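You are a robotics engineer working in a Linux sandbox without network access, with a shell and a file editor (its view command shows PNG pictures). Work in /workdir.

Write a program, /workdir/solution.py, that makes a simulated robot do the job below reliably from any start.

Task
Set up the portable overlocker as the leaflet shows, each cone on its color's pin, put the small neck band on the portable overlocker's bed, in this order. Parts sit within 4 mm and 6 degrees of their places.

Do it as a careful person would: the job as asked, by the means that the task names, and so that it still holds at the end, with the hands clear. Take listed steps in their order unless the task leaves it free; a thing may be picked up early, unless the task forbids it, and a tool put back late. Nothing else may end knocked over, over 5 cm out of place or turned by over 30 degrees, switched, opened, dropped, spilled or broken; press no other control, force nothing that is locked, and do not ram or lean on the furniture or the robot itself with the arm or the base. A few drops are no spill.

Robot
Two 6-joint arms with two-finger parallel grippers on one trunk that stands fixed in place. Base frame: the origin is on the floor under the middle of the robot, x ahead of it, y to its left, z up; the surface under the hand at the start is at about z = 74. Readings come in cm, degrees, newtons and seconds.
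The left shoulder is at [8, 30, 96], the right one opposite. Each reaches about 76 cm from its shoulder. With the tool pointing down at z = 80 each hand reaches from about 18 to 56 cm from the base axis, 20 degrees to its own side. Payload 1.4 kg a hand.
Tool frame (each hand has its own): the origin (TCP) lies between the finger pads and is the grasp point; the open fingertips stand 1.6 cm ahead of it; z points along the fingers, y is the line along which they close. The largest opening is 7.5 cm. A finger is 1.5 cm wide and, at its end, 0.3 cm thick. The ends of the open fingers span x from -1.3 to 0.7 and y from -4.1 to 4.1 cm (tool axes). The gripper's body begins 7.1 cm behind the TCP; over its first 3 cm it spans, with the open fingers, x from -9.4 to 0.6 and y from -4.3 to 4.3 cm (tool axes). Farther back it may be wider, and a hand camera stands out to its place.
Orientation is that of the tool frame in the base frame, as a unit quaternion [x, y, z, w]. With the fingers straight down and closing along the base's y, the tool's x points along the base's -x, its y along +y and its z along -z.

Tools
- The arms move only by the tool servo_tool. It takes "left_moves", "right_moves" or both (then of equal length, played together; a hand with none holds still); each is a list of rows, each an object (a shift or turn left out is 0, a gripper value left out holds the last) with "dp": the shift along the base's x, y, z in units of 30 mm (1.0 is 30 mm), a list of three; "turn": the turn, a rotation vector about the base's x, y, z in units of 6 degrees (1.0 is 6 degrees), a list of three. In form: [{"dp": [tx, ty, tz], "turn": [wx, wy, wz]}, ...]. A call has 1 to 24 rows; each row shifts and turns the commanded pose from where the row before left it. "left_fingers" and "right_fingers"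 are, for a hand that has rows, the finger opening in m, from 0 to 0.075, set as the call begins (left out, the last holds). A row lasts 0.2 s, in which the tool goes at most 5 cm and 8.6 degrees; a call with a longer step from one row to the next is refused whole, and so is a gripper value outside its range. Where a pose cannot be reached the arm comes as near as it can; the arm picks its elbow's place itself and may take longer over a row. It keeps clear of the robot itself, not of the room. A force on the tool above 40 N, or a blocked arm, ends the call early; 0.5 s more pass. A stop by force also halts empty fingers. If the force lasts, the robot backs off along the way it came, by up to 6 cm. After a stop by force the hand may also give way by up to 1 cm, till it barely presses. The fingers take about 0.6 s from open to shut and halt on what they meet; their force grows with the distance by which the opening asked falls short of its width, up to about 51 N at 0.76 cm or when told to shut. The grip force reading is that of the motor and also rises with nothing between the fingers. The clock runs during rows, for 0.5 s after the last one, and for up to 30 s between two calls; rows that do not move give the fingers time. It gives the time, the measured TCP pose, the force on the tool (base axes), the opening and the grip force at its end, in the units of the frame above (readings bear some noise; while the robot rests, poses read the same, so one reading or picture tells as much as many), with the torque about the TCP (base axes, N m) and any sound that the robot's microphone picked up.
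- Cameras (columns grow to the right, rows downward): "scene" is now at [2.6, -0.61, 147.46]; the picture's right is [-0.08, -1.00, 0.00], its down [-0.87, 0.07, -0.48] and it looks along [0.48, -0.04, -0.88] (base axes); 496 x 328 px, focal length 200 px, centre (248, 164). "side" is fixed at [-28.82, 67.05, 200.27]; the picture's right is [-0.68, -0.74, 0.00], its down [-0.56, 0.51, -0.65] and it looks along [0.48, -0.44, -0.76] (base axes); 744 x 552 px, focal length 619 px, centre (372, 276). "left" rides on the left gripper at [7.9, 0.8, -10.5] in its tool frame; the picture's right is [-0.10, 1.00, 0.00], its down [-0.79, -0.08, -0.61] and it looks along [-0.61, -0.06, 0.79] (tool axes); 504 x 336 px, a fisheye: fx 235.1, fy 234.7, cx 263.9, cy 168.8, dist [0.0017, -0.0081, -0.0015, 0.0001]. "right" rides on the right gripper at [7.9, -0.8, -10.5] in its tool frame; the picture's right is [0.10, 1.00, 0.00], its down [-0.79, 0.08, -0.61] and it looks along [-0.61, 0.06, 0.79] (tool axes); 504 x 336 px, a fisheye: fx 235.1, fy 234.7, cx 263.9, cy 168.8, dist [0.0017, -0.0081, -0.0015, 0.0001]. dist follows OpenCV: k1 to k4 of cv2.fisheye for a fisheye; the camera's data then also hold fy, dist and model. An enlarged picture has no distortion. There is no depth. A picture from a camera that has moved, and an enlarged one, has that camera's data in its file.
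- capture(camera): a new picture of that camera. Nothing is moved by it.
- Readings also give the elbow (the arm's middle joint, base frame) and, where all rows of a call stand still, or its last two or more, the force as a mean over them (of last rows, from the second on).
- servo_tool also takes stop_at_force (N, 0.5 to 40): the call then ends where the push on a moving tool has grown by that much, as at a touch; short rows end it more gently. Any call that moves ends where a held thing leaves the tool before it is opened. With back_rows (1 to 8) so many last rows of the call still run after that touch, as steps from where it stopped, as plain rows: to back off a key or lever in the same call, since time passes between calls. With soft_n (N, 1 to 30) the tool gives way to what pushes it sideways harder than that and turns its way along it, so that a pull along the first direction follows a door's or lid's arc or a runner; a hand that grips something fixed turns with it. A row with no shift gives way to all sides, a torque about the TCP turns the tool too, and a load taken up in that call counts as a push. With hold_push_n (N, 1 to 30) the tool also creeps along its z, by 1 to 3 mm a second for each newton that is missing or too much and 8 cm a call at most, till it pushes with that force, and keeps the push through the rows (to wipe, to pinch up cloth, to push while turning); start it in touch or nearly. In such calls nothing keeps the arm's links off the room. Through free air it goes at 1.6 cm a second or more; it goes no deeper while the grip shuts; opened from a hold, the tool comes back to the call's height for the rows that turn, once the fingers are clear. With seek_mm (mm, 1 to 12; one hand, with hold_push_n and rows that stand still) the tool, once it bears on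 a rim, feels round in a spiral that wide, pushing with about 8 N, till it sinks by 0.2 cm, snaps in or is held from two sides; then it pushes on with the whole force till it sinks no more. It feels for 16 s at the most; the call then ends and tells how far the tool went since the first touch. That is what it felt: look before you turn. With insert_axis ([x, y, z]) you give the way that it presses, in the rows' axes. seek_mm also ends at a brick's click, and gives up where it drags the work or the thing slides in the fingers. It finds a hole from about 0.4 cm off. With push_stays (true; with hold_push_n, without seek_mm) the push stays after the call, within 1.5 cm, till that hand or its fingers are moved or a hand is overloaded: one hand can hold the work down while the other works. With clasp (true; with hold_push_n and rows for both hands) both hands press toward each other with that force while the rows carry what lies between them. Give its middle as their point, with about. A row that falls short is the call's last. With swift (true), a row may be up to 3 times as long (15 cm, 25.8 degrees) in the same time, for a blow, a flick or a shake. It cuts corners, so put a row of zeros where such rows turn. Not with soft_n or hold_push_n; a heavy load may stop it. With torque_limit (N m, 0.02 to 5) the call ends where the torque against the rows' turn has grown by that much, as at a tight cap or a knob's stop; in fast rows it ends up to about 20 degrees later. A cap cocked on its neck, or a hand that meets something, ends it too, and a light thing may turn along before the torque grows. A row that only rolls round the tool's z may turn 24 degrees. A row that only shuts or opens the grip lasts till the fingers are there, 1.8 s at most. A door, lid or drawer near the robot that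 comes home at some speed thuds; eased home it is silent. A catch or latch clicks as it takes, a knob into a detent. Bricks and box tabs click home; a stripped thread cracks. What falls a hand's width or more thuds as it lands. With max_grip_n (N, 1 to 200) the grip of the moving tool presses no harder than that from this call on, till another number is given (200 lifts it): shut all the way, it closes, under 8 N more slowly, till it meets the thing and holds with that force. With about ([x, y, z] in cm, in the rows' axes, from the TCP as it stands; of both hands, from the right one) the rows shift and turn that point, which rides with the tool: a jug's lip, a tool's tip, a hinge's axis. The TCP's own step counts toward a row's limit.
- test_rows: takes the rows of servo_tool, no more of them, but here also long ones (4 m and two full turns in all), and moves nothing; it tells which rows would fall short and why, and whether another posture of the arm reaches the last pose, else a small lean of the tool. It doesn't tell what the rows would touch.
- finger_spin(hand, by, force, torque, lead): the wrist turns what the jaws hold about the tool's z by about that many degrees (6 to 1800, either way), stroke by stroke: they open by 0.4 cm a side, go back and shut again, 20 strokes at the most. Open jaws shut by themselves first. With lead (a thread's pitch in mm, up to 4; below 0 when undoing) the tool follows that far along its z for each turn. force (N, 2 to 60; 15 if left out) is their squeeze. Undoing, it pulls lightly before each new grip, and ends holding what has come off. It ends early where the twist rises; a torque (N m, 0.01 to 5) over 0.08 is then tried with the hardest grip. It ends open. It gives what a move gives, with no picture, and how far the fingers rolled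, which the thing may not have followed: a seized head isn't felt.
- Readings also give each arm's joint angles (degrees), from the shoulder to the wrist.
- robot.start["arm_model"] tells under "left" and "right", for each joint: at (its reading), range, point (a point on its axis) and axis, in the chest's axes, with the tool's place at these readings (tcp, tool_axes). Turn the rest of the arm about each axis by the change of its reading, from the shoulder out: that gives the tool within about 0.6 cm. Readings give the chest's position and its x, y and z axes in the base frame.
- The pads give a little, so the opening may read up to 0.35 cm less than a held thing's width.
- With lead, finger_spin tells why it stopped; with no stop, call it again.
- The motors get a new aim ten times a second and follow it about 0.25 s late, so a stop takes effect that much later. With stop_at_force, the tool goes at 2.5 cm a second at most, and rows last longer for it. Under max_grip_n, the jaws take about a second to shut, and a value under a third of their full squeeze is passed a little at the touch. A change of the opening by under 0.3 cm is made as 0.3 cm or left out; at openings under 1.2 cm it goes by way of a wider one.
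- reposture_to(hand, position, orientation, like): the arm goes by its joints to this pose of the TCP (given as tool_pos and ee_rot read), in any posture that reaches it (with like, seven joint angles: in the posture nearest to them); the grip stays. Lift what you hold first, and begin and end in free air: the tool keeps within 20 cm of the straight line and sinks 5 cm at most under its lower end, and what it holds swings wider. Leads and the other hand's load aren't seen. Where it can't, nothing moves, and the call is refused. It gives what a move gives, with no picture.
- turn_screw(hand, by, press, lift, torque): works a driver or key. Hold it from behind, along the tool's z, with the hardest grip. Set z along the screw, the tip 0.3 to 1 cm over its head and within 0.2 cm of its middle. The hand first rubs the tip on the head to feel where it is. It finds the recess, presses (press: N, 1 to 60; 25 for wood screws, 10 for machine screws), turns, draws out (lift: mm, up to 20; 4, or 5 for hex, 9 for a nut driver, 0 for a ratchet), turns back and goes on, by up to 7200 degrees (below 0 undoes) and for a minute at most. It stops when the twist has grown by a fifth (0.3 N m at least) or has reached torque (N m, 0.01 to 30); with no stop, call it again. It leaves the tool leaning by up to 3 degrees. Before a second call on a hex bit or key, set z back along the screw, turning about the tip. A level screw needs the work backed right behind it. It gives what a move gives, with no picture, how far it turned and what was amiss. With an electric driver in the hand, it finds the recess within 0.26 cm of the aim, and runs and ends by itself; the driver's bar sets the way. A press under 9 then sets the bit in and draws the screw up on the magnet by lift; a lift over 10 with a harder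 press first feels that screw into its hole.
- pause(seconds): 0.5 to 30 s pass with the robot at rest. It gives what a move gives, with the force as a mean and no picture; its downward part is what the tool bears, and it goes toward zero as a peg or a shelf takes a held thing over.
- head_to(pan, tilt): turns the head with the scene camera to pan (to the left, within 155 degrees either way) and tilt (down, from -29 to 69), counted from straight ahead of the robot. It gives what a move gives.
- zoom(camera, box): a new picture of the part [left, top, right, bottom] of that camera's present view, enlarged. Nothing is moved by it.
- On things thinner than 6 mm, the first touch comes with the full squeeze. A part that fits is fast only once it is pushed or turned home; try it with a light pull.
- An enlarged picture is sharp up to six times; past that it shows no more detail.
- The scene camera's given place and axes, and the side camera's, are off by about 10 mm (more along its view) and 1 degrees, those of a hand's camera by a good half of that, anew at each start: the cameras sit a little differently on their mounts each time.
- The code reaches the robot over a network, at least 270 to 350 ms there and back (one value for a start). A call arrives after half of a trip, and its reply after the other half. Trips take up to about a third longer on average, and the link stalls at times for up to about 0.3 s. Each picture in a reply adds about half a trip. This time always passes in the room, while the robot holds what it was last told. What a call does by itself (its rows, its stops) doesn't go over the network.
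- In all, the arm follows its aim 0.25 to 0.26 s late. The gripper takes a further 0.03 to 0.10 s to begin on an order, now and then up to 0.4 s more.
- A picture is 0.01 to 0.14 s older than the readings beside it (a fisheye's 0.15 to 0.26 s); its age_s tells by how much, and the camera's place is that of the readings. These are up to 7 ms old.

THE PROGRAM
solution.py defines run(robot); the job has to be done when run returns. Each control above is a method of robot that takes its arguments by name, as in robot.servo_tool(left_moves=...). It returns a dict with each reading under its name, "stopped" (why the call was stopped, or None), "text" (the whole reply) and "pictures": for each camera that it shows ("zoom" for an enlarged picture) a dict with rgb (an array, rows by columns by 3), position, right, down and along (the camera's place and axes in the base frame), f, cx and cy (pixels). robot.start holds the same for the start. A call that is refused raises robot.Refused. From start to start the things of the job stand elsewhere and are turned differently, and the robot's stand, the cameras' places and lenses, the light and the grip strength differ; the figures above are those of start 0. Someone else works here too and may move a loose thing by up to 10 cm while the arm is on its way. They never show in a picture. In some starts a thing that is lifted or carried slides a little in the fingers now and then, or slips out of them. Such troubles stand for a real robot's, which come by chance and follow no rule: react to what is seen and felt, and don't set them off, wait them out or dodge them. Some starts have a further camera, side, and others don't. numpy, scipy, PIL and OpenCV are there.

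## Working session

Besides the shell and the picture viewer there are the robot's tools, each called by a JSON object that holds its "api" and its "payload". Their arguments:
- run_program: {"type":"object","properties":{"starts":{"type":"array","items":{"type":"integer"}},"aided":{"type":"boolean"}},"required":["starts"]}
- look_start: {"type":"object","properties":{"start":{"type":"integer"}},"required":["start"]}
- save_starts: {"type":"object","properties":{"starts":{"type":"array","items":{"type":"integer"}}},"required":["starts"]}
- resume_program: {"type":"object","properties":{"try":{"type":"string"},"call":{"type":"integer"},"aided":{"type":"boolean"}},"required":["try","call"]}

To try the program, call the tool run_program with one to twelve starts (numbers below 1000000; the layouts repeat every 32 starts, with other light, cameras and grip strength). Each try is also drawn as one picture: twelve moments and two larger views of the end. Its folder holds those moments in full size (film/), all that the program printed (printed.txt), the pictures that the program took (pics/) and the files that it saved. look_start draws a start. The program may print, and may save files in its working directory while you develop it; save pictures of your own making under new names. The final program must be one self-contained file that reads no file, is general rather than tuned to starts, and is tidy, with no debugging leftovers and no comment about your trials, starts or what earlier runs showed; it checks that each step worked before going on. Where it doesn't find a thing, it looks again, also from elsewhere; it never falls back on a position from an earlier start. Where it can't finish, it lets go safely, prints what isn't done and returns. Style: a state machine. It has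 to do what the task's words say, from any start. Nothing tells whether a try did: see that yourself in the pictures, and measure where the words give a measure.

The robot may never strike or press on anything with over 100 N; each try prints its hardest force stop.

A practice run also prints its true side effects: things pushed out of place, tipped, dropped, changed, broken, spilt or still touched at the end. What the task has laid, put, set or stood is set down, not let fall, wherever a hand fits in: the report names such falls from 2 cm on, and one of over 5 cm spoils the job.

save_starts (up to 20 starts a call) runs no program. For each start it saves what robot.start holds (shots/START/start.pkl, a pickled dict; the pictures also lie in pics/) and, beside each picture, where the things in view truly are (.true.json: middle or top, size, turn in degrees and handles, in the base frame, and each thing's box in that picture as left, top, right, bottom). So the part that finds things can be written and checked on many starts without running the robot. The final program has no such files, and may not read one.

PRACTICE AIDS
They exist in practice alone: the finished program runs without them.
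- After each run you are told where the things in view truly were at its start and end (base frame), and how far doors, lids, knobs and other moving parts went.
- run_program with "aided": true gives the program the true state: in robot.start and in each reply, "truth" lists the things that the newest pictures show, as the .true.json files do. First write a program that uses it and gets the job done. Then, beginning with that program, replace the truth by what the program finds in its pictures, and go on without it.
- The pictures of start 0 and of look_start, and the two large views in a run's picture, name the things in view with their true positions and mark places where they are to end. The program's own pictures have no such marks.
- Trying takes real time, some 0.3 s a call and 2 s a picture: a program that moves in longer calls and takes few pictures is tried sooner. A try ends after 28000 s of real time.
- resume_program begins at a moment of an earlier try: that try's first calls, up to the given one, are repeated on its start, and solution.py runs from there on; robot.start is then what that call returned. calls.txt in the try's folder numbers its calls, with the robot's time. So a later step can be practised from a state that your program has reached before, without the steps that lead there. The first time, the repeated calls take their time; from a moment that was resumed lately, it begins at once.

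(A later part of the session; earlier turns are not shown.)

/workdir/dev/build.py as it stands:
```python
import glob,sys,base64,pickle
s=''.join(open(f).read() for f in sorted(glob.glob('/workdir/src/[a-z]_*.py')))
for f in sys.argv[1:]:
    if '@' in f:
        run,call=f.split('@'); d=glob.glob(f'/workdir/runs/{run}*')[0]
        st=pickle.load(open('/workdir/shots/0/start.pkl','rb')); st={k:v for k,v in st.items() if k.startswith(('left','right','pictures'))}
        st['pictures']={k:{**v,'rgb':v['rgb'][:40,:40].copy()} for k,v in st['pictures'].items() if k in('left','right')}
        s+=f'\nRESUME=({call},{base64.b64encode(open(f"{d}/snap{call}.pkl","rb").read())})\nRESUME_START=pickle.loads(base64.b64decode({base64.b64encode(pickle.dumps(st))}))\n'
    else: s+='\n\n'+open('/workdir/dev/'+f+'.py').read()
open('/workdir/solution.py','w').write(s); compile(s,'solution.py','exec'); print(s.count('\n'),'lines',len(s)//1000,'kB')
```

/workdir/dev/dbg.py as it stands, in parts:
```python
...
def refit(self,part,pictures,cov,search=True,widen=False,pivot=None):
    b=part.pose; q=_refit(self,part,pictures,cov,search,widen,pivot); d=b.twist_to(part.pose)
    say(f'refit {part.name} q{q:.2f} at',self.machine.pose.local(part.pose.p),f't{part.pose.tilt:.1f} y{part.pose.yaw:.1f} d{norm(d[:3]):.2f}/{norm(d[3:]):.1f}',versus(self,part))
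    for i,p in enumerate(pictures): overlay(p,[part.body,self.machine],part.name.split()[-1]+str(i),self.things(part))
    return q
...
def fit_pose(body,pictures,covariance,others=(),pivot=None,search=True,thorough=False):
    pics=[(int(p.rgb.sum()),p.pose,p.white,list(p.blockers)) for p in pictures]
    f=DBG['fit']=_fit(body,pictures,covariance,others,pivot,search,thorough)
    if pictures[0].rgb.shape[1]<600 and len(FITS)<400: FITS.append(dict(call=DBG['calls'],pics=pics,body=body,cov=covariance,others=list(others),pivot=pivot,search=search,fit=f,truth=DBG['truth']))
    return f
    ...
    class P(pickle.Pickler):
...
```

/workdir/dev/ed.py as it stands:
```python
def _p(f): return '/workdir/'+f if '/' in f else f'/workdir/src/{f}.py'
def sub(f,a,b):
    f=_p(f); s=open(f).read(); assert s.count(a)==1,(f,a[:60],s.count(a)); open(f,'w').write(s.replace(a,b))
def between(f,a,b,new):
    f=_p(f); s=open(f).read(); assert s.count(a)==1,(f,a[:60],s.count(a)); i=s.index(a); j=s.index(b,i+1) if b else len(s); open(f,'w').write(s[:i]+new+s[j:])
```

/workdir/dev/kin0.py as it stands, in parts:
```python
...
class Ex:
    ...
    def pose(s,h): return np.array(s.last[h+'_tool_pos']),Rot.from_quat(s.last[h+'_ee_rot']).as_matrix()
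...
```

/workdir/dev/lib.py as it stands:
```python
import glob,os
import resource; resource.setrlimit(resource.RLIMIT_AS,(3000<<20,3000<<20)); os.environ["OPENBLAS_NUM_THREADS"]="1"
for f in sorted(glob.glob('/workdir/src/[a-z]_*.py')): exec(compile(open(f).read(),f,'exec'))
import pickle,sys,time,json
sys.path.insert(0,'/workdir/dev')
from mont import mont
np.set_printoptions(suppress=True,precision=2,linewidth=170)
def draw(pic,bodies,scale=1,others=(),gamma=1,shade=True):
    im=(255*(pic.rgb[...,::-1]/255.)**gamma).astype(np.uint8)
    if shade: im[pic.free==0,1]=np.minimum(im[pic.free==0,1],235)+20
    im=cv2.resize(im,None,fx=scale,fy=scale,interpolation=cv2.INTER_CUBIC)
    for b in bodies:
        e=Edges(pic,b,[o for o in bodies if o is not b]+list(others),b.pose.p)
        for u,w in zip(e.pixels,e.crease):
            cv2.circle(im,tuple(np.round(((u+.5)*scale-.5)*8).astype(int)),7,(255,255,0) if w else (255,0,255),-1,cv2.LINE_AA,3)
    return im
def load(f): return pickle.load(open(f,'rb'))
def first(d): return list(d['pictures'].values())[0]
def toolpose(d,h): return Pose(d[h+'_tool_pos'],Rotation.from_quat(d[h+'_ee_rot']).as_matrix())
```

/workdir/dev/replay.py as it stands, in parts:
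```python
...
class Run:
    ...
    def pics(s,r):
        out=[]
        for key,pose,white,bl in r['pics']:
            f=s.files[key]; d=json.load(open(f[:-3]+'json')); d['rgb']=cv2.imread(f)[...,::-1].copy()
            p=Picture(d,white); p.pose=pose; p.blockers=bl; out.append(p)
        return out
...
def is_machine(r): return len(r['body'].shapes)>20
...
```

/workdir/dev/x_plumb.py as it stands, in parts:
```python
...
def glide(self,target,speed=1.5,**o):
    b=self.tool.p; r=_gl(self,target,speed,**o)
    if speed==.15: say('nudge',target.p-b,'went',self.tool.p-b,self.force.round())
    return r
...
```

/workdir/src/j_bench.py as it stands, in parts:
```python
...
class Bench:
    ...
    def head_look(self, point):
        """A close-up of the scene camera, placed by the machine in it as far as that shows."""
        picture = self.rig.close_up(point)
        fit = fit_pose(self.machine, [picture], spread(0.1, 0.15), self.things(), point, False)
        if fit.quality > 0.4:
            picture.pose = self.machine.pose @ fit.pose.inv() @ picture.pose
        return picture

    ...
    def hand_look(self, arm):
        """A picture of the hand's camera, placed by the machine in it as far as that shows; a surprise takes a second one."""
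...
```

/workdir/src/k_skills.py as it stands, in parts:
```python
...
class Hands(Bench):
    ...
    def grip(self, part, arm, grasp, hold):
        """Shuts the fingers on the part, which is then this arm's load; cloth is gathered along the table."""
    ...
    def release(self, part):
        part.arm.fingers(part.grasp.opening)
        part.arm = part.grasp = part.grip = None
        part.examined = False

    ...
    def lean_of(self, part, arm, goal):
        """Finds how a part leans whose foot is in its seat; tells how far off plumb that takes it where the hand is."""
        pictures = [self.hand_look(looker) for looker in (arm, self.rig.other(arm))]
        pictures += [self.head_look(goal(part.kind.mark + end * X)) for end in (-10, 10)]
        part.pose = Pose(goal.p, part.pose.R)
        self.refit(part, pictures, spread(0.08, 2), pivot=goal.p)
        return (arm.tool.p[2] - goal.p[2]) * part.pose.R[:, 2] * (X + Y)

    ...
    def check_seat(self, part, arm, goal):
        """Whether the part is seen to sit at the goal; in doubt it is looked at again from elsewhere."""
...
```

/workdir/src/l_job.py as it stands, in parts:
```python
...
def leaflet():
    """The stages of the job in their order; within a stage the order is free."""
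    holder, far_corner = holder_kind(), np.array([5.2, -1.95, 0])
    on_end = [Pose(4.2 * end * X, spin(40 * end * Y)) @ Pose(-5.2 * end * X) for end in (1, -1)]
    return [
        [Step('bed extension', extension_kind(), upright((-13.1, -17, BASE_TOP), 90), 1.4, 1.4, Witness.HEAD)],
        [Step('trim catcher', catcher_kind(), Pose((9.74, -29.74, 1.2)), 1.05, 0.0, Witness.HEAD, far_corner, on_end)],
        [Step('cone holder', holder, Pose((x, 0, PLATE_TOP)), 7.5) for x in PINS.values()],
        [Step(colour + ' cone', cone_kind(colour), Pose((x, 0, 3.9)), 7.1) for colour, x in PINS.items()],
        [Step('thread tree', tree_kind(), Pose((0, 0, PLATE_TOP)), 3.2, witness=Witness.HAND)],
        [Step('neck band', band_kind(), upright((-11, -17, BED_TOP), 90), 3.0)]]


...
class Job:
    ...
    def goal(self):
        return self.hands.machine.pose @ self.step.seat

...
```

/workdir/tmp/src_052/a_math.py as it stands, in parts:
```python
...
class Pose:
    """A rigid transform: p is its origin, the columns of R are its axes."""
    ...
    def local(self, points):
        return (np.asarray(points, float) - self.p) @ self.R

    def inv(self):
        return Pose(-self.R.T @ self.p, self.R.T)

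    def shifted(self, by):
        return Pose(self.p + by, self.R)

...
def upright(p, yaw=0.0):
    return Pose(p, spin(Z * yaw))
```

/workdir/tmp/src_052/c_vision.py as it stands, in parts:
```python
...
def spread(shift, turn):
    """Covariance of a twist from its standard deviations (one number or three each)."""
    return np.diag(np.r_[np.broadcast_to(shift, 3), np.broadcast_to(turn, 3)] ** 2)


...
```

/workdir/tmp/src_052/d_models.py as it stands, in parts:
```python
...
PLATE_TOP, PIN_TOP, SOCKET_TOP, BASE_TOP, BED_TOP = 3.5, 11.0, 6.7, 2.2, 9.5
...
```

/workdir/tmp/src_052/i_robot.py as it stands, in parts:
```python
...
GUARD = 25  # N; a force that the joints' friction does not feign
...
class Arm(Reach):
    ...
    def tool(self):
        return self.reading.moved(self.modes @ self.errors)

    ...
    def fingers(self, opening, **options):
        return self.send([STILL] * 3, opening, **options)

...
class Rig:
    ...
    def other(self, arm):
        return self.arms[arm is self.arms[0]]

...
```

```bash
cd /workdir && cat > tmp/t5.py <<'E'
exec(open('/workdir/dev/replay.py').read())
for name in sys.argv[1:]:
    R=Run(name); E={}
    for r in R.fits:
        if len(r['pics'])!=4 or is_machine(r) or r['cov'][0,0]>0.01: continue
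        mach=r['others'][0]
        M=[upright(t['top'],t['yaw'])@Pose((11,17,-9.5)) for t in r['truth'] if 'top' in t]; C=[t for t in r['truth'] if t['name'].endswith('tree')]
        if M: MM=M[0]
        if not C: continue
        true=MM.local(C[0]['centre']); P=R.pics(r); out=f"{r['call']} true {true[:2]} T{C[0].get('tilt')}"
        for nm,ix in (('all',[0,1,2,3]),('noown',[1,2,3]),('head',[2,3])):
            f=fit_pose(r['body'],[P[i] for i in ix],r['cov'],r['others'],r['pivot'],True,True)
            e=(mach.pose.local(f.pose(14.2*Z))-true)[:2]; E.setdefault(nm,[]).append(e); out+=f' | {nm} q{f.quality:.2f} {e} t{f.pose.tilt:.1f}'
        print(out,flush=True)
    for k,v in E.items(): print(k,np.mean(v,0),np.std(v,0))
E
python tmp/t5.py 054 055; dev/lg 055_start121 | grep -e nudge -e PLUMB -e released -e grip| cut -c1-100
```

```text
480 true [ 0.1 -0.1] T0 | all q0.79 [-0.03  0.01] t0.2 | noown q0.79 [-0.07 -0.01] t0.2 | head q0.77 [-0.1   0.01] t0.3
485 true [ 0.1 -0.1] T0 | all q0.73 [-0.2   0.04] t0.1 | noown q0.81 [-0.08  0.05] t0.1 | head q0.79 [-0.11  0.05] t0.1
510 true [ 0.  -0.2] T1 | all q0.81 [-0.1  -0.02] t0.4 | noown q0.82 [-0.02 -0.  ] t0.6 | head q0.80 [-0.03  0.  ] t0.6
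515 true [0.1 0.5] T2 | all q0.76 [-0.22 -0.02] t2.6 | noown q0.82 [-0.07  0.02] t2.4 | head q0.78 [-0.14  0.07] t2.2
520 true [-0.1  0.5] T2 | all q0.72 [-0.06 -0.06] t2.3 | noown q0.82 [-0.05 -0.06] t2.3 | head q0.80 [-0.08 -0.05] t2.3
527 true [0.  0.2] T1 | all q0.70 [-0.04 -0.01] t1.2 | noown q0.81 [-0.01 -0.  ] t1.2 | head q0.79 [-0.04  0.02] t1.1
534 true [ 0.1 -0.1] T0 | all q0.70 [-0.09 -0.02] t0.1 | noown q0.80 [-0.07 -0.01] t0.1 | head q0.79 [-0.1  -0.01] t0.1
539 true [0.1 0. ] T0 | all q0.68 [-0.09 -0.05] t0.2 | noown q0.80 [-0.09 -0.04] t0.2 | head q0.78 [-0.13 -0.04] t0.2
564 true [ 0.  -0.1] T0 | all q0.68 [-0.05 -0.  ] t0.4 | noown q0.78 [-0.05 -0.  ] t0.3 | head q0.77 [-0.07 -0.  ] t0.4
569 true [0.1 0.6] T3 | all q0.65 [-0.38 -0.01] t2.6 | noown q0.77 [-0.07 -0.03] t2.7 | head q0.76 [-0.12  0.03] t2.5
576 true [-0.1  0.5] T2 | all q0.70 [-0.06  0.01] t2.6 | noown q0.81 [-0.06  0.02] t2.6 | head q0.79 [-0.08  0.02] t2.5
581 true [0.  0.2] T1 | all q0.67 [-0.05 -0.03] t1.1 | noown q0.78 [-0.02 -0.03] t1.1 | head q0.76 [-0.04  0.03] t0.9
586 true [ 0.  -0.1] T0 | all q0.66 [-0.05  0.02] t0.2 | noown q0.77 [-0.01  0.02] t0.2 | head q0.77 [-0.03  0.05] t0.2
593 true [ 0.1 -0.1] T0 | all q0.65 [-0.44  0.01] t1.0 | noown q0.78 [0.09 0.07] t0.8 | head q0.76 [0.16 0.08] t1.1
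619 true [ 0.1 -0.1] T1 | all q0.70 [-0.17 -0.04] t0.4 | noown q0.78 [-0.05 -0.03] t0.3 | head q0.77 [-0.06 -0.03] t0.3
626 true [0.3 0. ] T1 | all q0.70 [-0.37 -0.05] t0.6 | noown q0.77 [-0.07 -0.01] t0.9 | head q0.76 [-0.08 -0.  ] t0.9
all [-0.15 -0.01] [0.13 0.03]
noown [-0.04 -0.  ] [0.04 0.03]
head [-0.07  0.01] [0.07 0.04]
521 true [0.1 0.2] T1 | all q0.87 [-0.07  0.02] t0.7 | noown q0.94 [0.01 0.02] t0.8 | head q0.98 [-0.04  0.01] t0.8
530 true [0.1 0.2] T1 | all q0.95 [-0.02 -0.02] t0.6 | noown q0.94 [-0.05 -0.03] t0.6 | head q0.97 [-0.09 -0.03] t0.6
539 true [ 0.1 -0.6] T3 | all q0.90 [-0.1   0.04] t2.7 | noown q0.93 [-0.02  0.  ] t2.5 | head q0.98 [-0.1  -0.02] t2.5
548 true [-0.3 -0.3] T2 | all q0.90 [0.01 0.01] t1.9 | noown q0.91 [-0.03  0.01] t2.2 | head q0.96 [0.17 0.01] t1.6
557 true [0. 0.] T1 | all q0.81 [-0.25 -0.06] t0.5 | noown q0.93 [-0.05 -0.04] t0.6 | head q0.98 [-0.11 -0.05] t0.6
566 true [0.1 0.1] T0 | all q0.79 [-0.21 -0.01] t0.2 | noown q0.94 [-0.07 -0.04] t0.1 | head q0.97 [-0.12 -0.05] t0.1
595 true [0.2 0.2] T1 | all q0.91 [-0.1   0.02] t1.0 | noown q0.97 [-0.06  0.01] t1.0 | head q0.98 [-0.08  0.  ] t0.9
604 true [0.1 0.1] T0 | all q0.91 [-0.09  0.02] t0.5 | noown q0.97 [-0.05  0.01] t0.4 | head q0.96 [-0.06  0.01] t0.4
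613 true [0.4 0.3] T2 | all q0.91 [-0.12  0.  ] t1.8 | noown q0.97 [-0.06 -0.03] t1.8 | head q0.98 [-0.08 -0.02] t1.7
620 true [0.3 0.3] T2 | all q0.95 [-0.08  0.04] t1.8 | noown q0.97 [-0.06  0.03] t1.7 | head q0.95 [-0.03  0.04] t1.7
627 true [0.1 0.1] T1 | all q0.94 [-0.06  0.  ] t0.7 | noown q0.97 [-0.02 -0.02] t0.6 | head q0.95 [-0.01 -0.01] t0.6
634 true [ 0.  -0.1] T0 | all q0.89 [-0.05  0.08] t0.4 | noown q0.97 [-0.01  0.04] t0.1 | head q0.96 [-0.    0.04] t0.1
641 true [-0.1 -0.1] T0 | all q0.88 [-0.06  0.11] t0.3 | noown q0.95 [0.02 0.06] t0.2 | head q0.96 [0.03 0.06] t0.3
673 true [0.1 0.2] T1 | all q0.92 [ 0.01 -0.02] t0.8 | noown q0.93 [-0.01 -0.01] t0.8 | head q0.95 [-0.01 -0.01] t0.7
682 true [0.1 0.1] T0 | all q0.91 [-0.    0.06] t0.5 | noown q0.95 [-0.06  0.06] t0.5 | head q0.95 [-0.06  0.07] t0.5
691 true [ 0.  -0.5] T2 | all q0.93 [0.03 0.01] t1.9 | noown q0.94 [-0.    0.02] t2.0 | head q0.97 [-0.02  0.01] t2.0
700 true [-0.3 -0.3] T2 | all q0.93 [ 0.02 -0.01] t1.9 | noown q0.94 [-0.03 -0.  ] t2.0 | head q0.96 [-0.03 -0.01] t2.0
709 true [ 0.  -0.1] T1 | all q0.90 [-0.06  0.04] t0.6 | noown q0.94 [-0.08  0.05] t0.5 | head q0.96 [-0.12  0.04] t0.6
718 true [0.1 0. ] T0 | all q0.90 [-0.07  0.04] t0.1 | noown q0.92 [-0.09  0.05] t0.0 | head q0.94 [-0.1   0.04] t0.0
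743 true [0.1 0.1] T0 | all q0.88 [-0.04  0.02] t0.5 | noown q0.95 [ 0.01 -0.01] t0.5 | head q0.97 [-0.04 -0.02] t0.4
750 true [0.  0.6] T3 | all q0.85 [-0.1   0.07] t2.3 | noown q0.95 [-0.01  0.  ] t2.6 | head q0.95 [-0.01  0.  ] t2.6
757 true [0.3 0.3] T2 | all q0.86 [-0.15  0.07] t1.6 | noown q0.96 [-0.06  0.01] t1.7 | head q0.97 [-0.04  0.01] t1.7
762 true [0.1 0.2] T1 | all q0.92 [0.   0.03] t1.1 | noown q0.94 [0.04 0.03] t1.1 | head q0.96 [0.06 0.03] t1.2
769 true [0.  0.1] T0 | all q0.90 [0.02 0.02] t0.7 | noown q0.93 [0.02 0.03] t0.8 | head q0.95 [0.08 0.04] t0.7
776 true [-0.1  0. ] T0 | all q0.86 [ 0.02 -0.01] t0.2 | noown q0.88 [ 0.02 -0.01] t0.2 | head q0.93 [0.09 0.01] t0.2
783 true [0.4 0. ] T2 | all q0.89 [-0.03 -0.03] t1.6 | noown q0.93 [-0.02 -0.03] t1.5 | head q0.96 [-0.02 -0.03] t1.5
790 true [0.1 0.2] T1 | all q0.94 [-0.05  0.  ] t0.8 | noown q0.96 [-0.06  0.  ] t0.8 | head q0.96 [-0.06  0.  ] t0.8
795 true [0.  0.1] T1 | all q0.90 [0.06 0.03] t0.6 | noown q0.95 [-0.06  0.03] t0.6 | head q0.96 [-0.02  0.04] t0.5
802 true [0. 0.] T0 | all q0.90 [-0.05 -0.03] t0.2 | noown q0.94 [-0.06 -0.03] t0.2 | head q0.95 [-0.06 -0.03] t0.2
all [-0.06  0.02] [0.07 0.04]
noown [-0.03  0.01] [0.03 0.03]
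head [-0.03  0.01] [0.07 0.03]
[486|889|16] grip 1.39 of 1.45
[513|930|50] PLUMB start
[522|939|62] nudge [-0.05 -0.17 0. ] went [-0. -0.11 0.07] [1. 1. 1.]
[531|948|75] released, hand went [-0.1 0.03 -0.21]
[540|957|82] grip 1.4 of 1.45
[549|966|96] nudge [0.28 0.38 0. ] went [0.22 0.36 -0.02] [-4. -3. 2.]
[558|974|110] released, hand went [0.02 0.03 -0.04]
[566|979|116] PLUMB end 0.15716282664903067 err [-0.21 -0.01 -0. ] T 0 yaw 0.0
[567|984|117] grip 1.4 of 1.45
[587|1008|139] PLUMB start
[596|1016|153] nudge [-0.19 -0.16 0. ] went [-0.1 -0.11 0.04] [3. 2. 0.]
[605|1025|166] released, hand went [-0.06 0.01 -0.07]
[614|1035|173] grip 1.39 of 1.45
[621|1042|184] nudge [-0.29 -0.31 0. ] went [-0.19 -0.23 0.01] [4. 3. 0.]
[628|1048|194] nudge [-0.15 -0.09 0. ] went [-0.13 -0.11 -0.02] [3. 3. -1.]
[635|1055|205] released, hand went [-0.08 -0.04 -0.04]
[641|1057|210] PLUMB end 0.31866617024059085 err [-0.06 0.11 0. ] T 0 yaw 0.0
[642|1063|213] grip 1.39 of 1.45
[665|1090|235] PLUMB start
[674|1098|248] nudge [-0.11 -0.15 0. ] went [0.02 -0.06 0.11] [2. 2. 1.]
[683|1107|262] released, hand went [-0.01 -0.02 0.01]
[692|1116|275] grip 1.4 of 1.45
[701|1125|291] nudge [0.31 0.33 0. ] went [0.23 0.25 -0.06] [-4. -2. 1.]
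[710|1134|304] released, hand went [0.01 -0. -0.01]
[718|1138|312] PLUMB end 0.06778534682736441 err [-0.07 0.04 -0.06] T 0 yaw 0.0
[719|1143|316] grip 1.4 of 1.45
[737|1166|338] PLUMB start
[744|1174|351] released, hand went [-0.03 0.02 0.09]
[751|1181|358] grip 1.38 of 1.45
[758|1188|370] nudge [-0.27 -0.27 0. ] went [-0.05 -0.13 0.21] [3. 3. 2.]
[763|1193|379] nudge [-0.16 -0.22 0. ] went [-0.09 -0.18 0.15] [3. 3. 2.]
[770|1200|390] nudge [-0.08 -0.15 0. ] went [-0.09 -0.12 0.02] [4. 4. -0.]
[777|1207|402] released, hand went [-0.04 0.04 0.01]
[784|1214|414] grip 1.39 of 1.45
[791|1221|426] nudge [-0.05 -0.2 0. ] went [-0.08 -0.19 -0.01] [2. 3. 2.]
[796|1226|436] released, hand went [-0.03 0.05 0.02]
[802|1228|443] PLUMB end 0.16620845013535193 err [-0.05 -0.03 -0.05] T 0 yaw 0.0
```

```bash
cd /workdir && cat > tmp/e1.py <<'E'
exec(open('/workdir/dev/ed.py').read())
between('k_skills','    def lean_of(','    def check_seat(','''    def see_lean(self, part, arm, goal):
        """Finds how far a part leans whose foot is in its seat, from the other hand and from the ends of its bar."""
        pictures = [self.hand_look(self.rig.other(arm)), *(self.head_look(goal(part.kind.mark + end * X)) for end in (-10, 10))]
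        part.pose = Pose(goal.p, part.pose.R)
        self.refit(part, pictures, spread(0.08, 2), pivot=goal.p)
        return part.pose.tilt

    def stand_plumb(self, part, goal):
        """Lets go of a tall part with play in its seat so that it stays plumb; one that sinks aside is gripped again."""
        arm, grasp = part.arm, part.grasp
        for attempt in range(5):
            if attempt:
                self.grip(part, arm, grasp, part.pose.inv() @ arm.tool)
            for _ in range(4):
                if self.see_lean(part, arm, goal) < 0.45:
                    break
                off = (arm.tool.p[2] - goal.p[2]) * part.pose.R[:, 2] * (X + Y)
                arm.glide(arm.tool.shifted(-1.2 * off), 0.15, stop_at_force=GUARD)
            arm.fingers(0, max_grip_n=3)
            arm.fingers(grasp.width + 0.3)
            self.release(part)
            if self.see_lean(part, arm, goal) < 0.7:
                return

''')
E
python tmp/e1.py; sed -n '/^def between/,$p' dev/ed.py; grep -n "def check_seat" src/k_skills.py; python dev/build.py dbg x_plumb 052_start121@477
```

```text
def between(f,a,b,new):
    f=_p(f); s=open(f).read(); assert s.count(a)==1,(f,a[:60],s.count(a)); i=s.index(a); j=s.index(b,i+1) if b else len(s); open(f,'w').write(s[:i]+new+s[j:])
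260:    def check_seat(self, part, arm, goal):
2907 lines 26428 kB
```

{"api": "resume_program", "payload": {"try": "052_start121", "call": 477, "aided": true}}

```text
start 121: the program ran to its end; ended at 1236 s after 302 calls; force stops 0; side effects: none; picture: runs/056_start121/film.png
truly, at the start (base frame, cm): cone holder middle [32.5, 27.8, 76.5], turned 90.0 degrees; thread cone middle [69.5, 19.0, 76.3], turned 89.0 degrees; cone holder middle [32.5, 19.2, 76.5], turned 90.0 degrees; thread cone middle [47.5, 28.0, 80.4], turned 90.0 degrees; cone holder middle [42.7, 36.8, 75.7], turned -168.0 degrees; thread cone middle [59.4, 29.0, 80.4], turned 63.0 degrees; cone holder middle [39.5, 19.2, 76.5], turned 90.0 degrees; thread cone middle [47.5, 19.0, 80.4], turned 90.0 degrees; thread tree middle [55.2, -45.0, 89.0], turned -4.0 degrees; bed extension middle [56.2, -30.0, 78.4], turned -94.0 degrees; trim catcher middle [55.6, -38.2, 76.8], turned -4.0 degrees; small neck band middle [36.5, -34.3, 74.2], its own corners [[33.0, -42.2, 74.1], [39.6, -42.3, 74.1], [39.9, -42.2, 74.2], [33.3, -42.2, 74.3]], 55% lying open; portable overlocker's bed top [36.7, -8.3, 83.5], turned 0.0 degrees; cone board middle [45.0, 23.5, 75.1], turned -90.0 degrees; grey cardigan middle [59.5, 45.9, 76.8], its own corners (two of the hem, then the upper outer ends) [[60.3, 53.3, 74.3], [66.5, 38.0, 74.3], [59.4, 40.4, 74.5], [53.8, 46.1, 74.2]], the middle of its top edge [65.3, 48.6, 74.2], 16% lying open; orange shorts middle [57.5, -59.5, 78.2], its own corners (two of the hem, then the upper outer ends) [[52.7, -56.7, 74.1], [56.1, -65.1, 74.1], [61.3, -61.9, 74.4], [61.2, -57.0, 74.1]], the middle of its top edge [64.9, -57.5, 74.2], 19% lying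 open
truly, at the end (base frame, cm): cone holder middle [42.5, 8.6, 79.2], turned 69.0 degrees; thread cone middle [35.6, 8.6, 83.5], turned 12.0 degrees; cone holder middle [35.5, 8.7, 79.2], turned 93.0 degrees; thread cone middle [42.7, 8.7, 83.5], turned 59.0 degrees; cone holder middle [59.9, 8.7, 79.2], turned 160.0 degrees; thread cone middle [53.0, 8.6, 83.5], turned 42.0 degrees; cone holder middle [53.0, 8.7, 79.2], turned 79.0 degrees; thread cone middle [60.1, 8.6, 83.5], turned 88.0 degrees; thread tree middle [47.8, 8.7, 91.7], turned 0.0 degrees; bed extension middle [34.5, -8.4, 79.8], turned 0.0 degrees; trim catcher middle [57.4, -21.2, 77.2], turned 0.0 degrees; small neck band middle [36.5, -34.3, 74.2], its own corners [[33.0, -42.2, 74.1], [39.6, -42.3, 74.1], [39.9, -42.2, 74.2], [33.3, -42.2, 74.3]], 55% lying open; portable overlocker's bed top [36.7, -8.3, 83.5], turned 0.0 degrees; portable overlocker middle [48.5, -5.5, 86.7], turned 0.0 degrees; cone board middle [45.0, 23.5, 75.1], turned -90.0 degrees; grey cardigan middle [59.5, 45.9, 76.8], its own corners (two of the hem, then the upper outer ends) [[60.3, 53.3, 74.3], [66.5, 38.0, 74.3], [59.4, 40.4, 74.5], [53.8, 46.1, 74.2]], the middle of its top edge [65.3, 48.6, 74.2], 16% lying open
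not done: neck band
real 392s, cpu 61s, 779 calls, 267 MB
```

```bash
cd /workdir && dev/lg 056_start121 | sed 's/refit thread tree//' | awk -F'[[|]' '$2>=510' | grep -v learn | cut -c1-110
```

```text
[511|920|43]  q0.83 at [-0.06 0.04 8.02] t0.2 y-1.0 d0.08/0.2 err [-0.02 0.01 -0.08] T 0 yaw 0.0
[515|931|48] lower F3 from [0.05 0.11 3.52] h -0.16 [0.44 0.33] [-1. -0. 4.]
[515|931|48] PLUMB start
[520|933|54]  q0.88 at [0.05 0.01 3.49] t0.6 y-1.0 d0.05/2.0 err [0.02 -0.04 -0.01] T 1 yaw 0.0
[521|937|56] nudge [-0.08 -0.18 0. ] went [0.04 -0.1 -0.01] [1. 2. 3.]
[526|939|61]  q0.93 at [-0.1 0.01 3.51] t1.2 y-0.8 d0.10/0.8 err [0.06 0.03 0. ] T 0 yaw 0.0
[527|943|64] nudge [-0.33 -0.14 0. ] went [-0.31 -0.06 0.07] [3. 4. -0.]
[532|945|69]  q0.96 at [-0.02 -0.04 3.49] t0.5 y-1.0 d0.05/1.6 err [-0.03 -0.04 -0.01] T 0 yaw 0.0
[533|948|71] nudge [0.14 -0.01 0. ] went [0.11 -0.1 -0.03] [-2. -1. -0.]
[538|950|77]  q0.94 at [-0. -0.05 3.48] t0.4 y-1.0 d0.05/0.1 err [-0. -0.02 -0.02] T 0 yaw 0.0
[541|957|82] released, hand went [-0.01 -0.02 -0.04]
[546|959|85]  q0.94 at [0.05 0.01 3.48] t2.0 y-1.0 d0.06/1.8 err [-0.04 0. -0.03] T 2 yaw 0.0
[547|963|87] grip 1.43 of 1.45
[552|965|94]  q0.96 at [0.04 -0. 3.49] t2.0 y-1.1 d0.04/0.1 err [0.03 -0. -0.02] T 2 yaw 0.0
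[553|970|97] nudge [0.5 0.35 0. ] went [0.45 0.25 -0. ] [-4. -2. 1.]
[558|971|104]  q0.93 at [0.07 0.03 3.47] t0.2 y-0.7 d0.08/1.8 err [0.02 -0. -0.03] T 0 yaw 0.0
[561|979|109] released, hand went [-0.01 0.01 -0. ]
[566|981|113]  q0.94 at [0.08 0.03 3.47] t0.2 y-0.7 d0.09/0.2 err [0.04 0.04 -0.03] T 0 yaw 0.0
[566|981|113] PLUMB end 0.16247786309417275 err [0.04 0.04 -0.03] T 0 yaw 0.0
[567|985|114] grip 1.42 of 1.45
[571|990|119]  q0.76 at [-0.41 -0.22 7.88] t1.3 y-0.5 d0.18/0.7 err [-0.09 0.12 -0.02] T 1 yaw 0.0
[581|1001|130]  q0.88 at [-0.18 -0.1 7.94] t0.5 y-0.7 d0.27/0.9 err [0.02 0.07 -0.06] T 0 yaw 0.0
[589|1013|139]  q0.88 at [-0.04 -0.09 8.07] t0.3 y-0.9 d0.07/0.1 err [0.02 0.05 -0.03] T 0 yaw 0.0
[593|1024|146] lower F3 from [0. -0.09 3.42] h -0.15 [0.48 0.53] [-3. -3. 4.]
[593|1024|146] PLUMB start
[596|1024|149]  q0.92 at [0.05 0.02 3.48] t1.1 y-0.9 d0.06/2.5 err [-0.06 0.03 -0.03] T 1 yaw 0.0
[597|1028|152] nudge [-0.24 -0.24 0. ] went [-0.12 -0.15 0.11] [4. 4. -2.]
[600|1028|155]  q0.92 at [0.04 0.01 3.46] t0.6 y-0.9 d0.05/0.6 err [0.03 0.03 -0.04] T 1 yaw 0.0
[601|1032|157] nudge [-0.11 -0.14 0. ] went [-0.08 -0.11 -0.04] [4. 4. -1.]
[604|1032|161]  q0.91 at [0.02 -0.01 3.47] t0.3 y-0.9 d0.04/0.3 err [0.05 0.06 -0.03] T 1 yaw 0.0
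[607|1039|166] released, hand went [-0.03 -0.06 -0.18]
[612|1041|169]  q0.95 at [0.05 -0.01 3.44] t1.3 y-1.0 d0.08/1.4 err [0.03 0.08 -0.07] T 1 yaw 0.0
[613|1046|171] grip 1.42 of 1.45
[618|1048|176]  q0.91 at [0.05 0.01 3.48] t1.2 y-1.0 d0.05/0.7 err [0.01 0.05 -0.03] T 1 yaw 0.0
[619|1052|179] nudge [0.28 0.18 0. ] went [0.09 0.13 -0.02] [-2. -3. 0.]
[624|1053|186]  q0.93 at [0.07 0.03 3.45] t0.8 y-0.9 d0.09/0.4 err [0.01 0.03 -0.05] T 1 yaw 0.0
[625|1057|188] nudge [0.2 0.12 0. ] went [0.14 0.05 0. ] [-4. -3. 1.]
[630|1059|194]  q0.93 at [0.09 0.03 3.48] t0.3 y-0.9 d0.10/0.5 err [0.01 0.02 -0.02] T 0 yaw 0.0
[633|1066|199] released, hand went [-0. -0. 0.]
[638|1068|203]  q0.93 at [0.03 0.02 3.47] t1.0 y-0.8 d0.05/1.3 err [-0.03 -0.06 -0.03] T 1 yaw 0.0
[639|1072|205] grip 1.42 of 1.45
[644|1074|211]  q0.91 at [0.07 0.01 3.47] t0.4 y-1.0 d0.08/0.8 err [0.03 0.01 -0.03] T 1 yaw 0.0
[647|1082|216] released, hand went [0. 0. 0.]
[652|1083|219]  q0.94 at [0.06 -0. 3.46] t2.5 y-1.0 d0.08/2.2 err [0.02 0.03 -0.06] T 3 yaw 0.0
[653|1088|221] grip 1.42 of 1.45
[658|1090|227]  q0.94 at [0.01 -0.02 3.45] t2.2 y-1.1 d0.06/2.0 err [-0.02 0.07 -0.06] T 2 yaw 0.0
[659|1094|231] nudge [-0.44 -0.43 0. ] went [-0.24 -0.41 0.02] [3. 3. -0.]
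[664|1096|237]  q0.91 at [0.01 -0.03 3.47] t0.3 y-1.0 d0.04/1.8 err [-0.03 0.03 -0.03] T 1 yaw 0.0
[667|1104|242] released, hand went [-0. -0.01 -0.01]
[672|1105|245]  q0.93 at [0.02 0. 3.46] t0.3 y-0.7 d0.04/0.7 err [0.05 0.07 -0.04] T 0 yaw 0.0
[672|1105|245] PLUMB end 0.29494905006581773 err [0.05 0.07 -0.04] T 0 yaw 0.0
[673|1110|246] grip 1.42 of 1.45
[677|1114|251]  q0.76 at [-0.29 -0.13 7.91] t0.9 y-0.6 d0.14/0.5 err [-0.13 0.14 0.01] T 0 yaw 0.0
[682|1117|257]  q0.88 at [-0.1 -0.13 7.91] t0.3 y-0.8 d0.19/0.7 err [-0.02 -0.01 -0.09] T 0 yaw 0.0
[687|1121|261]  q0.87 at [-0.08 -0.11 7.95] t0.2 y-0.8 d0.01/0.1 err [-0.04 0.01 -0.05] T 0 yaw 0.0
[691|1132|267] lower F3 from [0.11 -0.1 3.58] h -0.20 [0.49 0.22] [-2. -0. 5.]
[691|1132|267] PLUMB start
[694|1132|270]  q0.90 at [0.04 0. 3.5 ] t0.4 y-0.7 d0.04/1.9 err [-0.02 -0.01 0. ] T 0 yaw 0.0
[697|1140|276] released, hand went [-0.01 0.01 -0. ]
[700|1140|280]  q0.90 at [0.05 -0.05 3.51] t2.6 y-1.0 d0.07/2.3 err [-0. -0. -0.] T 3 yaw 0.0
[701|1144|283] grip 1.4 of 1.45
[704|1144|287]  q0.93 at [-0.01 -0.01 3.5 ] t2.1 y-1.2 d0.02/2.0 err [0.04 0.05 -0.01] T 2 yaw 0.0
[705|1149|290] nudge [-0.42 -0.41 0. ] went [-0.23 -0.21 0.14] [3. 3. 1.]
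[708|1149|294]  q0.92 at [-0.02 -0.03 3.57] t0.9 y-1.0 d0.08/1.1 err [0.03 0.05 -0.03] T 1 yaw 0.0
[709|1152|297] nudge [-0.17 -0.21 0. ] went [-0.16 -0.32 0.02] [4. 4. 0.]
[712|1152|300]  q0.94 at [-0.02 -0.07 3.58] t0.3 y-0.8 d0.11/1.2 err [0.01 0.02 -0.02] T 0 yaw 0.0
[715|1159|307] released, hand went [-0.01 0.05 -0.01]
[720|1161|313]  q0.89 at [-0.02 0.03 3.51] t0.2 y-1.1 d0.03/0.3 err [-0.05 -0.01 0.01] T 0 yaw 0.0
[720|1161|313] PLUMB end 0.1807835685824216 err [-0.05 -0.01 0.01] T 0 yaw 0.0
[721|1166|316] grip 1.4 of 1.45
[725|1170|320]  q0.80 at [-0.16 -0.18 7.49] t0.5 y-1.4 d0.59/2.2 err [0.02 0.09 0.09] T 1 yaw 0.0
[737|1182|333]  q0.85 at [-0.09 -0.04 7.53] t1.3 y-0.9 d0.16/1.0 err [-0.03 0.05 -0.07] T 1 yaw 0.0
[745|1192|342]  q0.84 at [-0.07 -0.04 7.99] t0.2 y-0.8 d0.10/0.1 err [0.07 0.04 -0.01] T 0 yaw 0.0
[749|1203|347] lower F3 from [-0.06 -0.1 3.52] h -0.21 [0.55 0.53] [-0. -1. 3.]
[749|1203|347] PLUMB start
[754|1205|354]  q0.89 at [0.03 0.01 3.49] t0.8 y-0.8 d0.03/2.9 err [-0.03 -0.05 -0.02] T 1 yaw 0.0
[755|1209|356] nudge [-0.17 -0.16 0. ] went [-0.07 -0.13 0.05] [3. 2. 1.]
[758|1209|360]  q0.93 at [0.01 -0. 3.48] t0.3 y-0.8 d0.02/0.5 err [-0.03 -0.04 -0.02] T 0 yaw 0.0
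[761|1217|366] released, hand went [0.01 -0.02 0. ]
[764|1217|370]  q0.94 at [0.01 -0.03 3.45] t2.3 y-1.0 d0.06/2.3 err [0.01 -0.02 -0.06] T 2 yaw 0.0
[765|1222|373] grip 1.4 of 1.45
[768|1222|377]  q0.91 at [0.04 -0.04 3.49] t0.1 y-1.1 d0.06/2.2 err [0.02 -0.02 -0.01] T 0 yaw 0.0
[771|1229|383] released, hand went [0.02 -0.02 0. ]
[774|1229|387]  q0.91 at [0.05 0.02 3.48] t0.2 y-1.0 d0.06/0.2 err [-0.08 -0.01 -0.02] T 0 yaw 0.0
[774|1229|387] PLUMB end 0.18686682704668348 err [-0.08 -0.01 -0.02] T 0 yaw 0.0
[779|1235|392]  q0.95 at [0.11 0.09 3.27] t0.5 y-1.3 d0.22/0.5 err [-0.12 0.06 -0.23] T 0 yaw 0.0
```

```bash
cd /workdir && cat > tmp/e1.py <<'E'
exec(open('/workdir/dev/ed.py').read())
between('k_skills','    def see_lean(','    def check_seat(','''    def see_lean(self, part, arm, goal):
        """How far a part leans within the play of its seat, by the other hand's view and the ends of its bar; 0 if unclear."""
        pictures = [self.hand_look(self.rig.other(arm))]
        pictures += [self.head_look(goal(part.kind.mark + end * X)) for end in (-10, 10)]
        part.pose = Pose(goal.p, part.pose.R)
        quality = self.refit(part, pictures, spread(0.08, 2), pivot=goal.p)
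        return part.pose.tilt if quality > 0.55 and part.pose.tilt < 4.5 else 0

    def stand_plumb(self, part, goal):
        """Lets go of a tall part with play in its seat so that it stays plumb; one that sinks aside is gripped again."""
        arm, grasp = part.arm, part.grasp
        for attempt in range(5):
            if attempt:
                self.grip(part, arm, grasp, part.pose.inv() @ arm.tool)
            for _ in range(4):
                if self.see_lean(part, arm, goal) < 0.35:
                    break
                off = (arm.tool.p[2] - goal.p[2]) * part.pose.R[:, 2] * (X + Y)
                arm.glide(arm.tool.shifted(-1.2 * off), 0.15, stop_at_force=GUARD / 2)
            self.release(part)
            if self.see_lean(part, arm, goal) < 0.7:
                return

''')
sub('l_job','upright((-11, -17, BED_TOP), 90)','upright((-10.6, -17, BED_TOP), 90)')
E
python tmp/e1.py; python dev/build.py dbg
```

```text
2876 lines 147 kB
```

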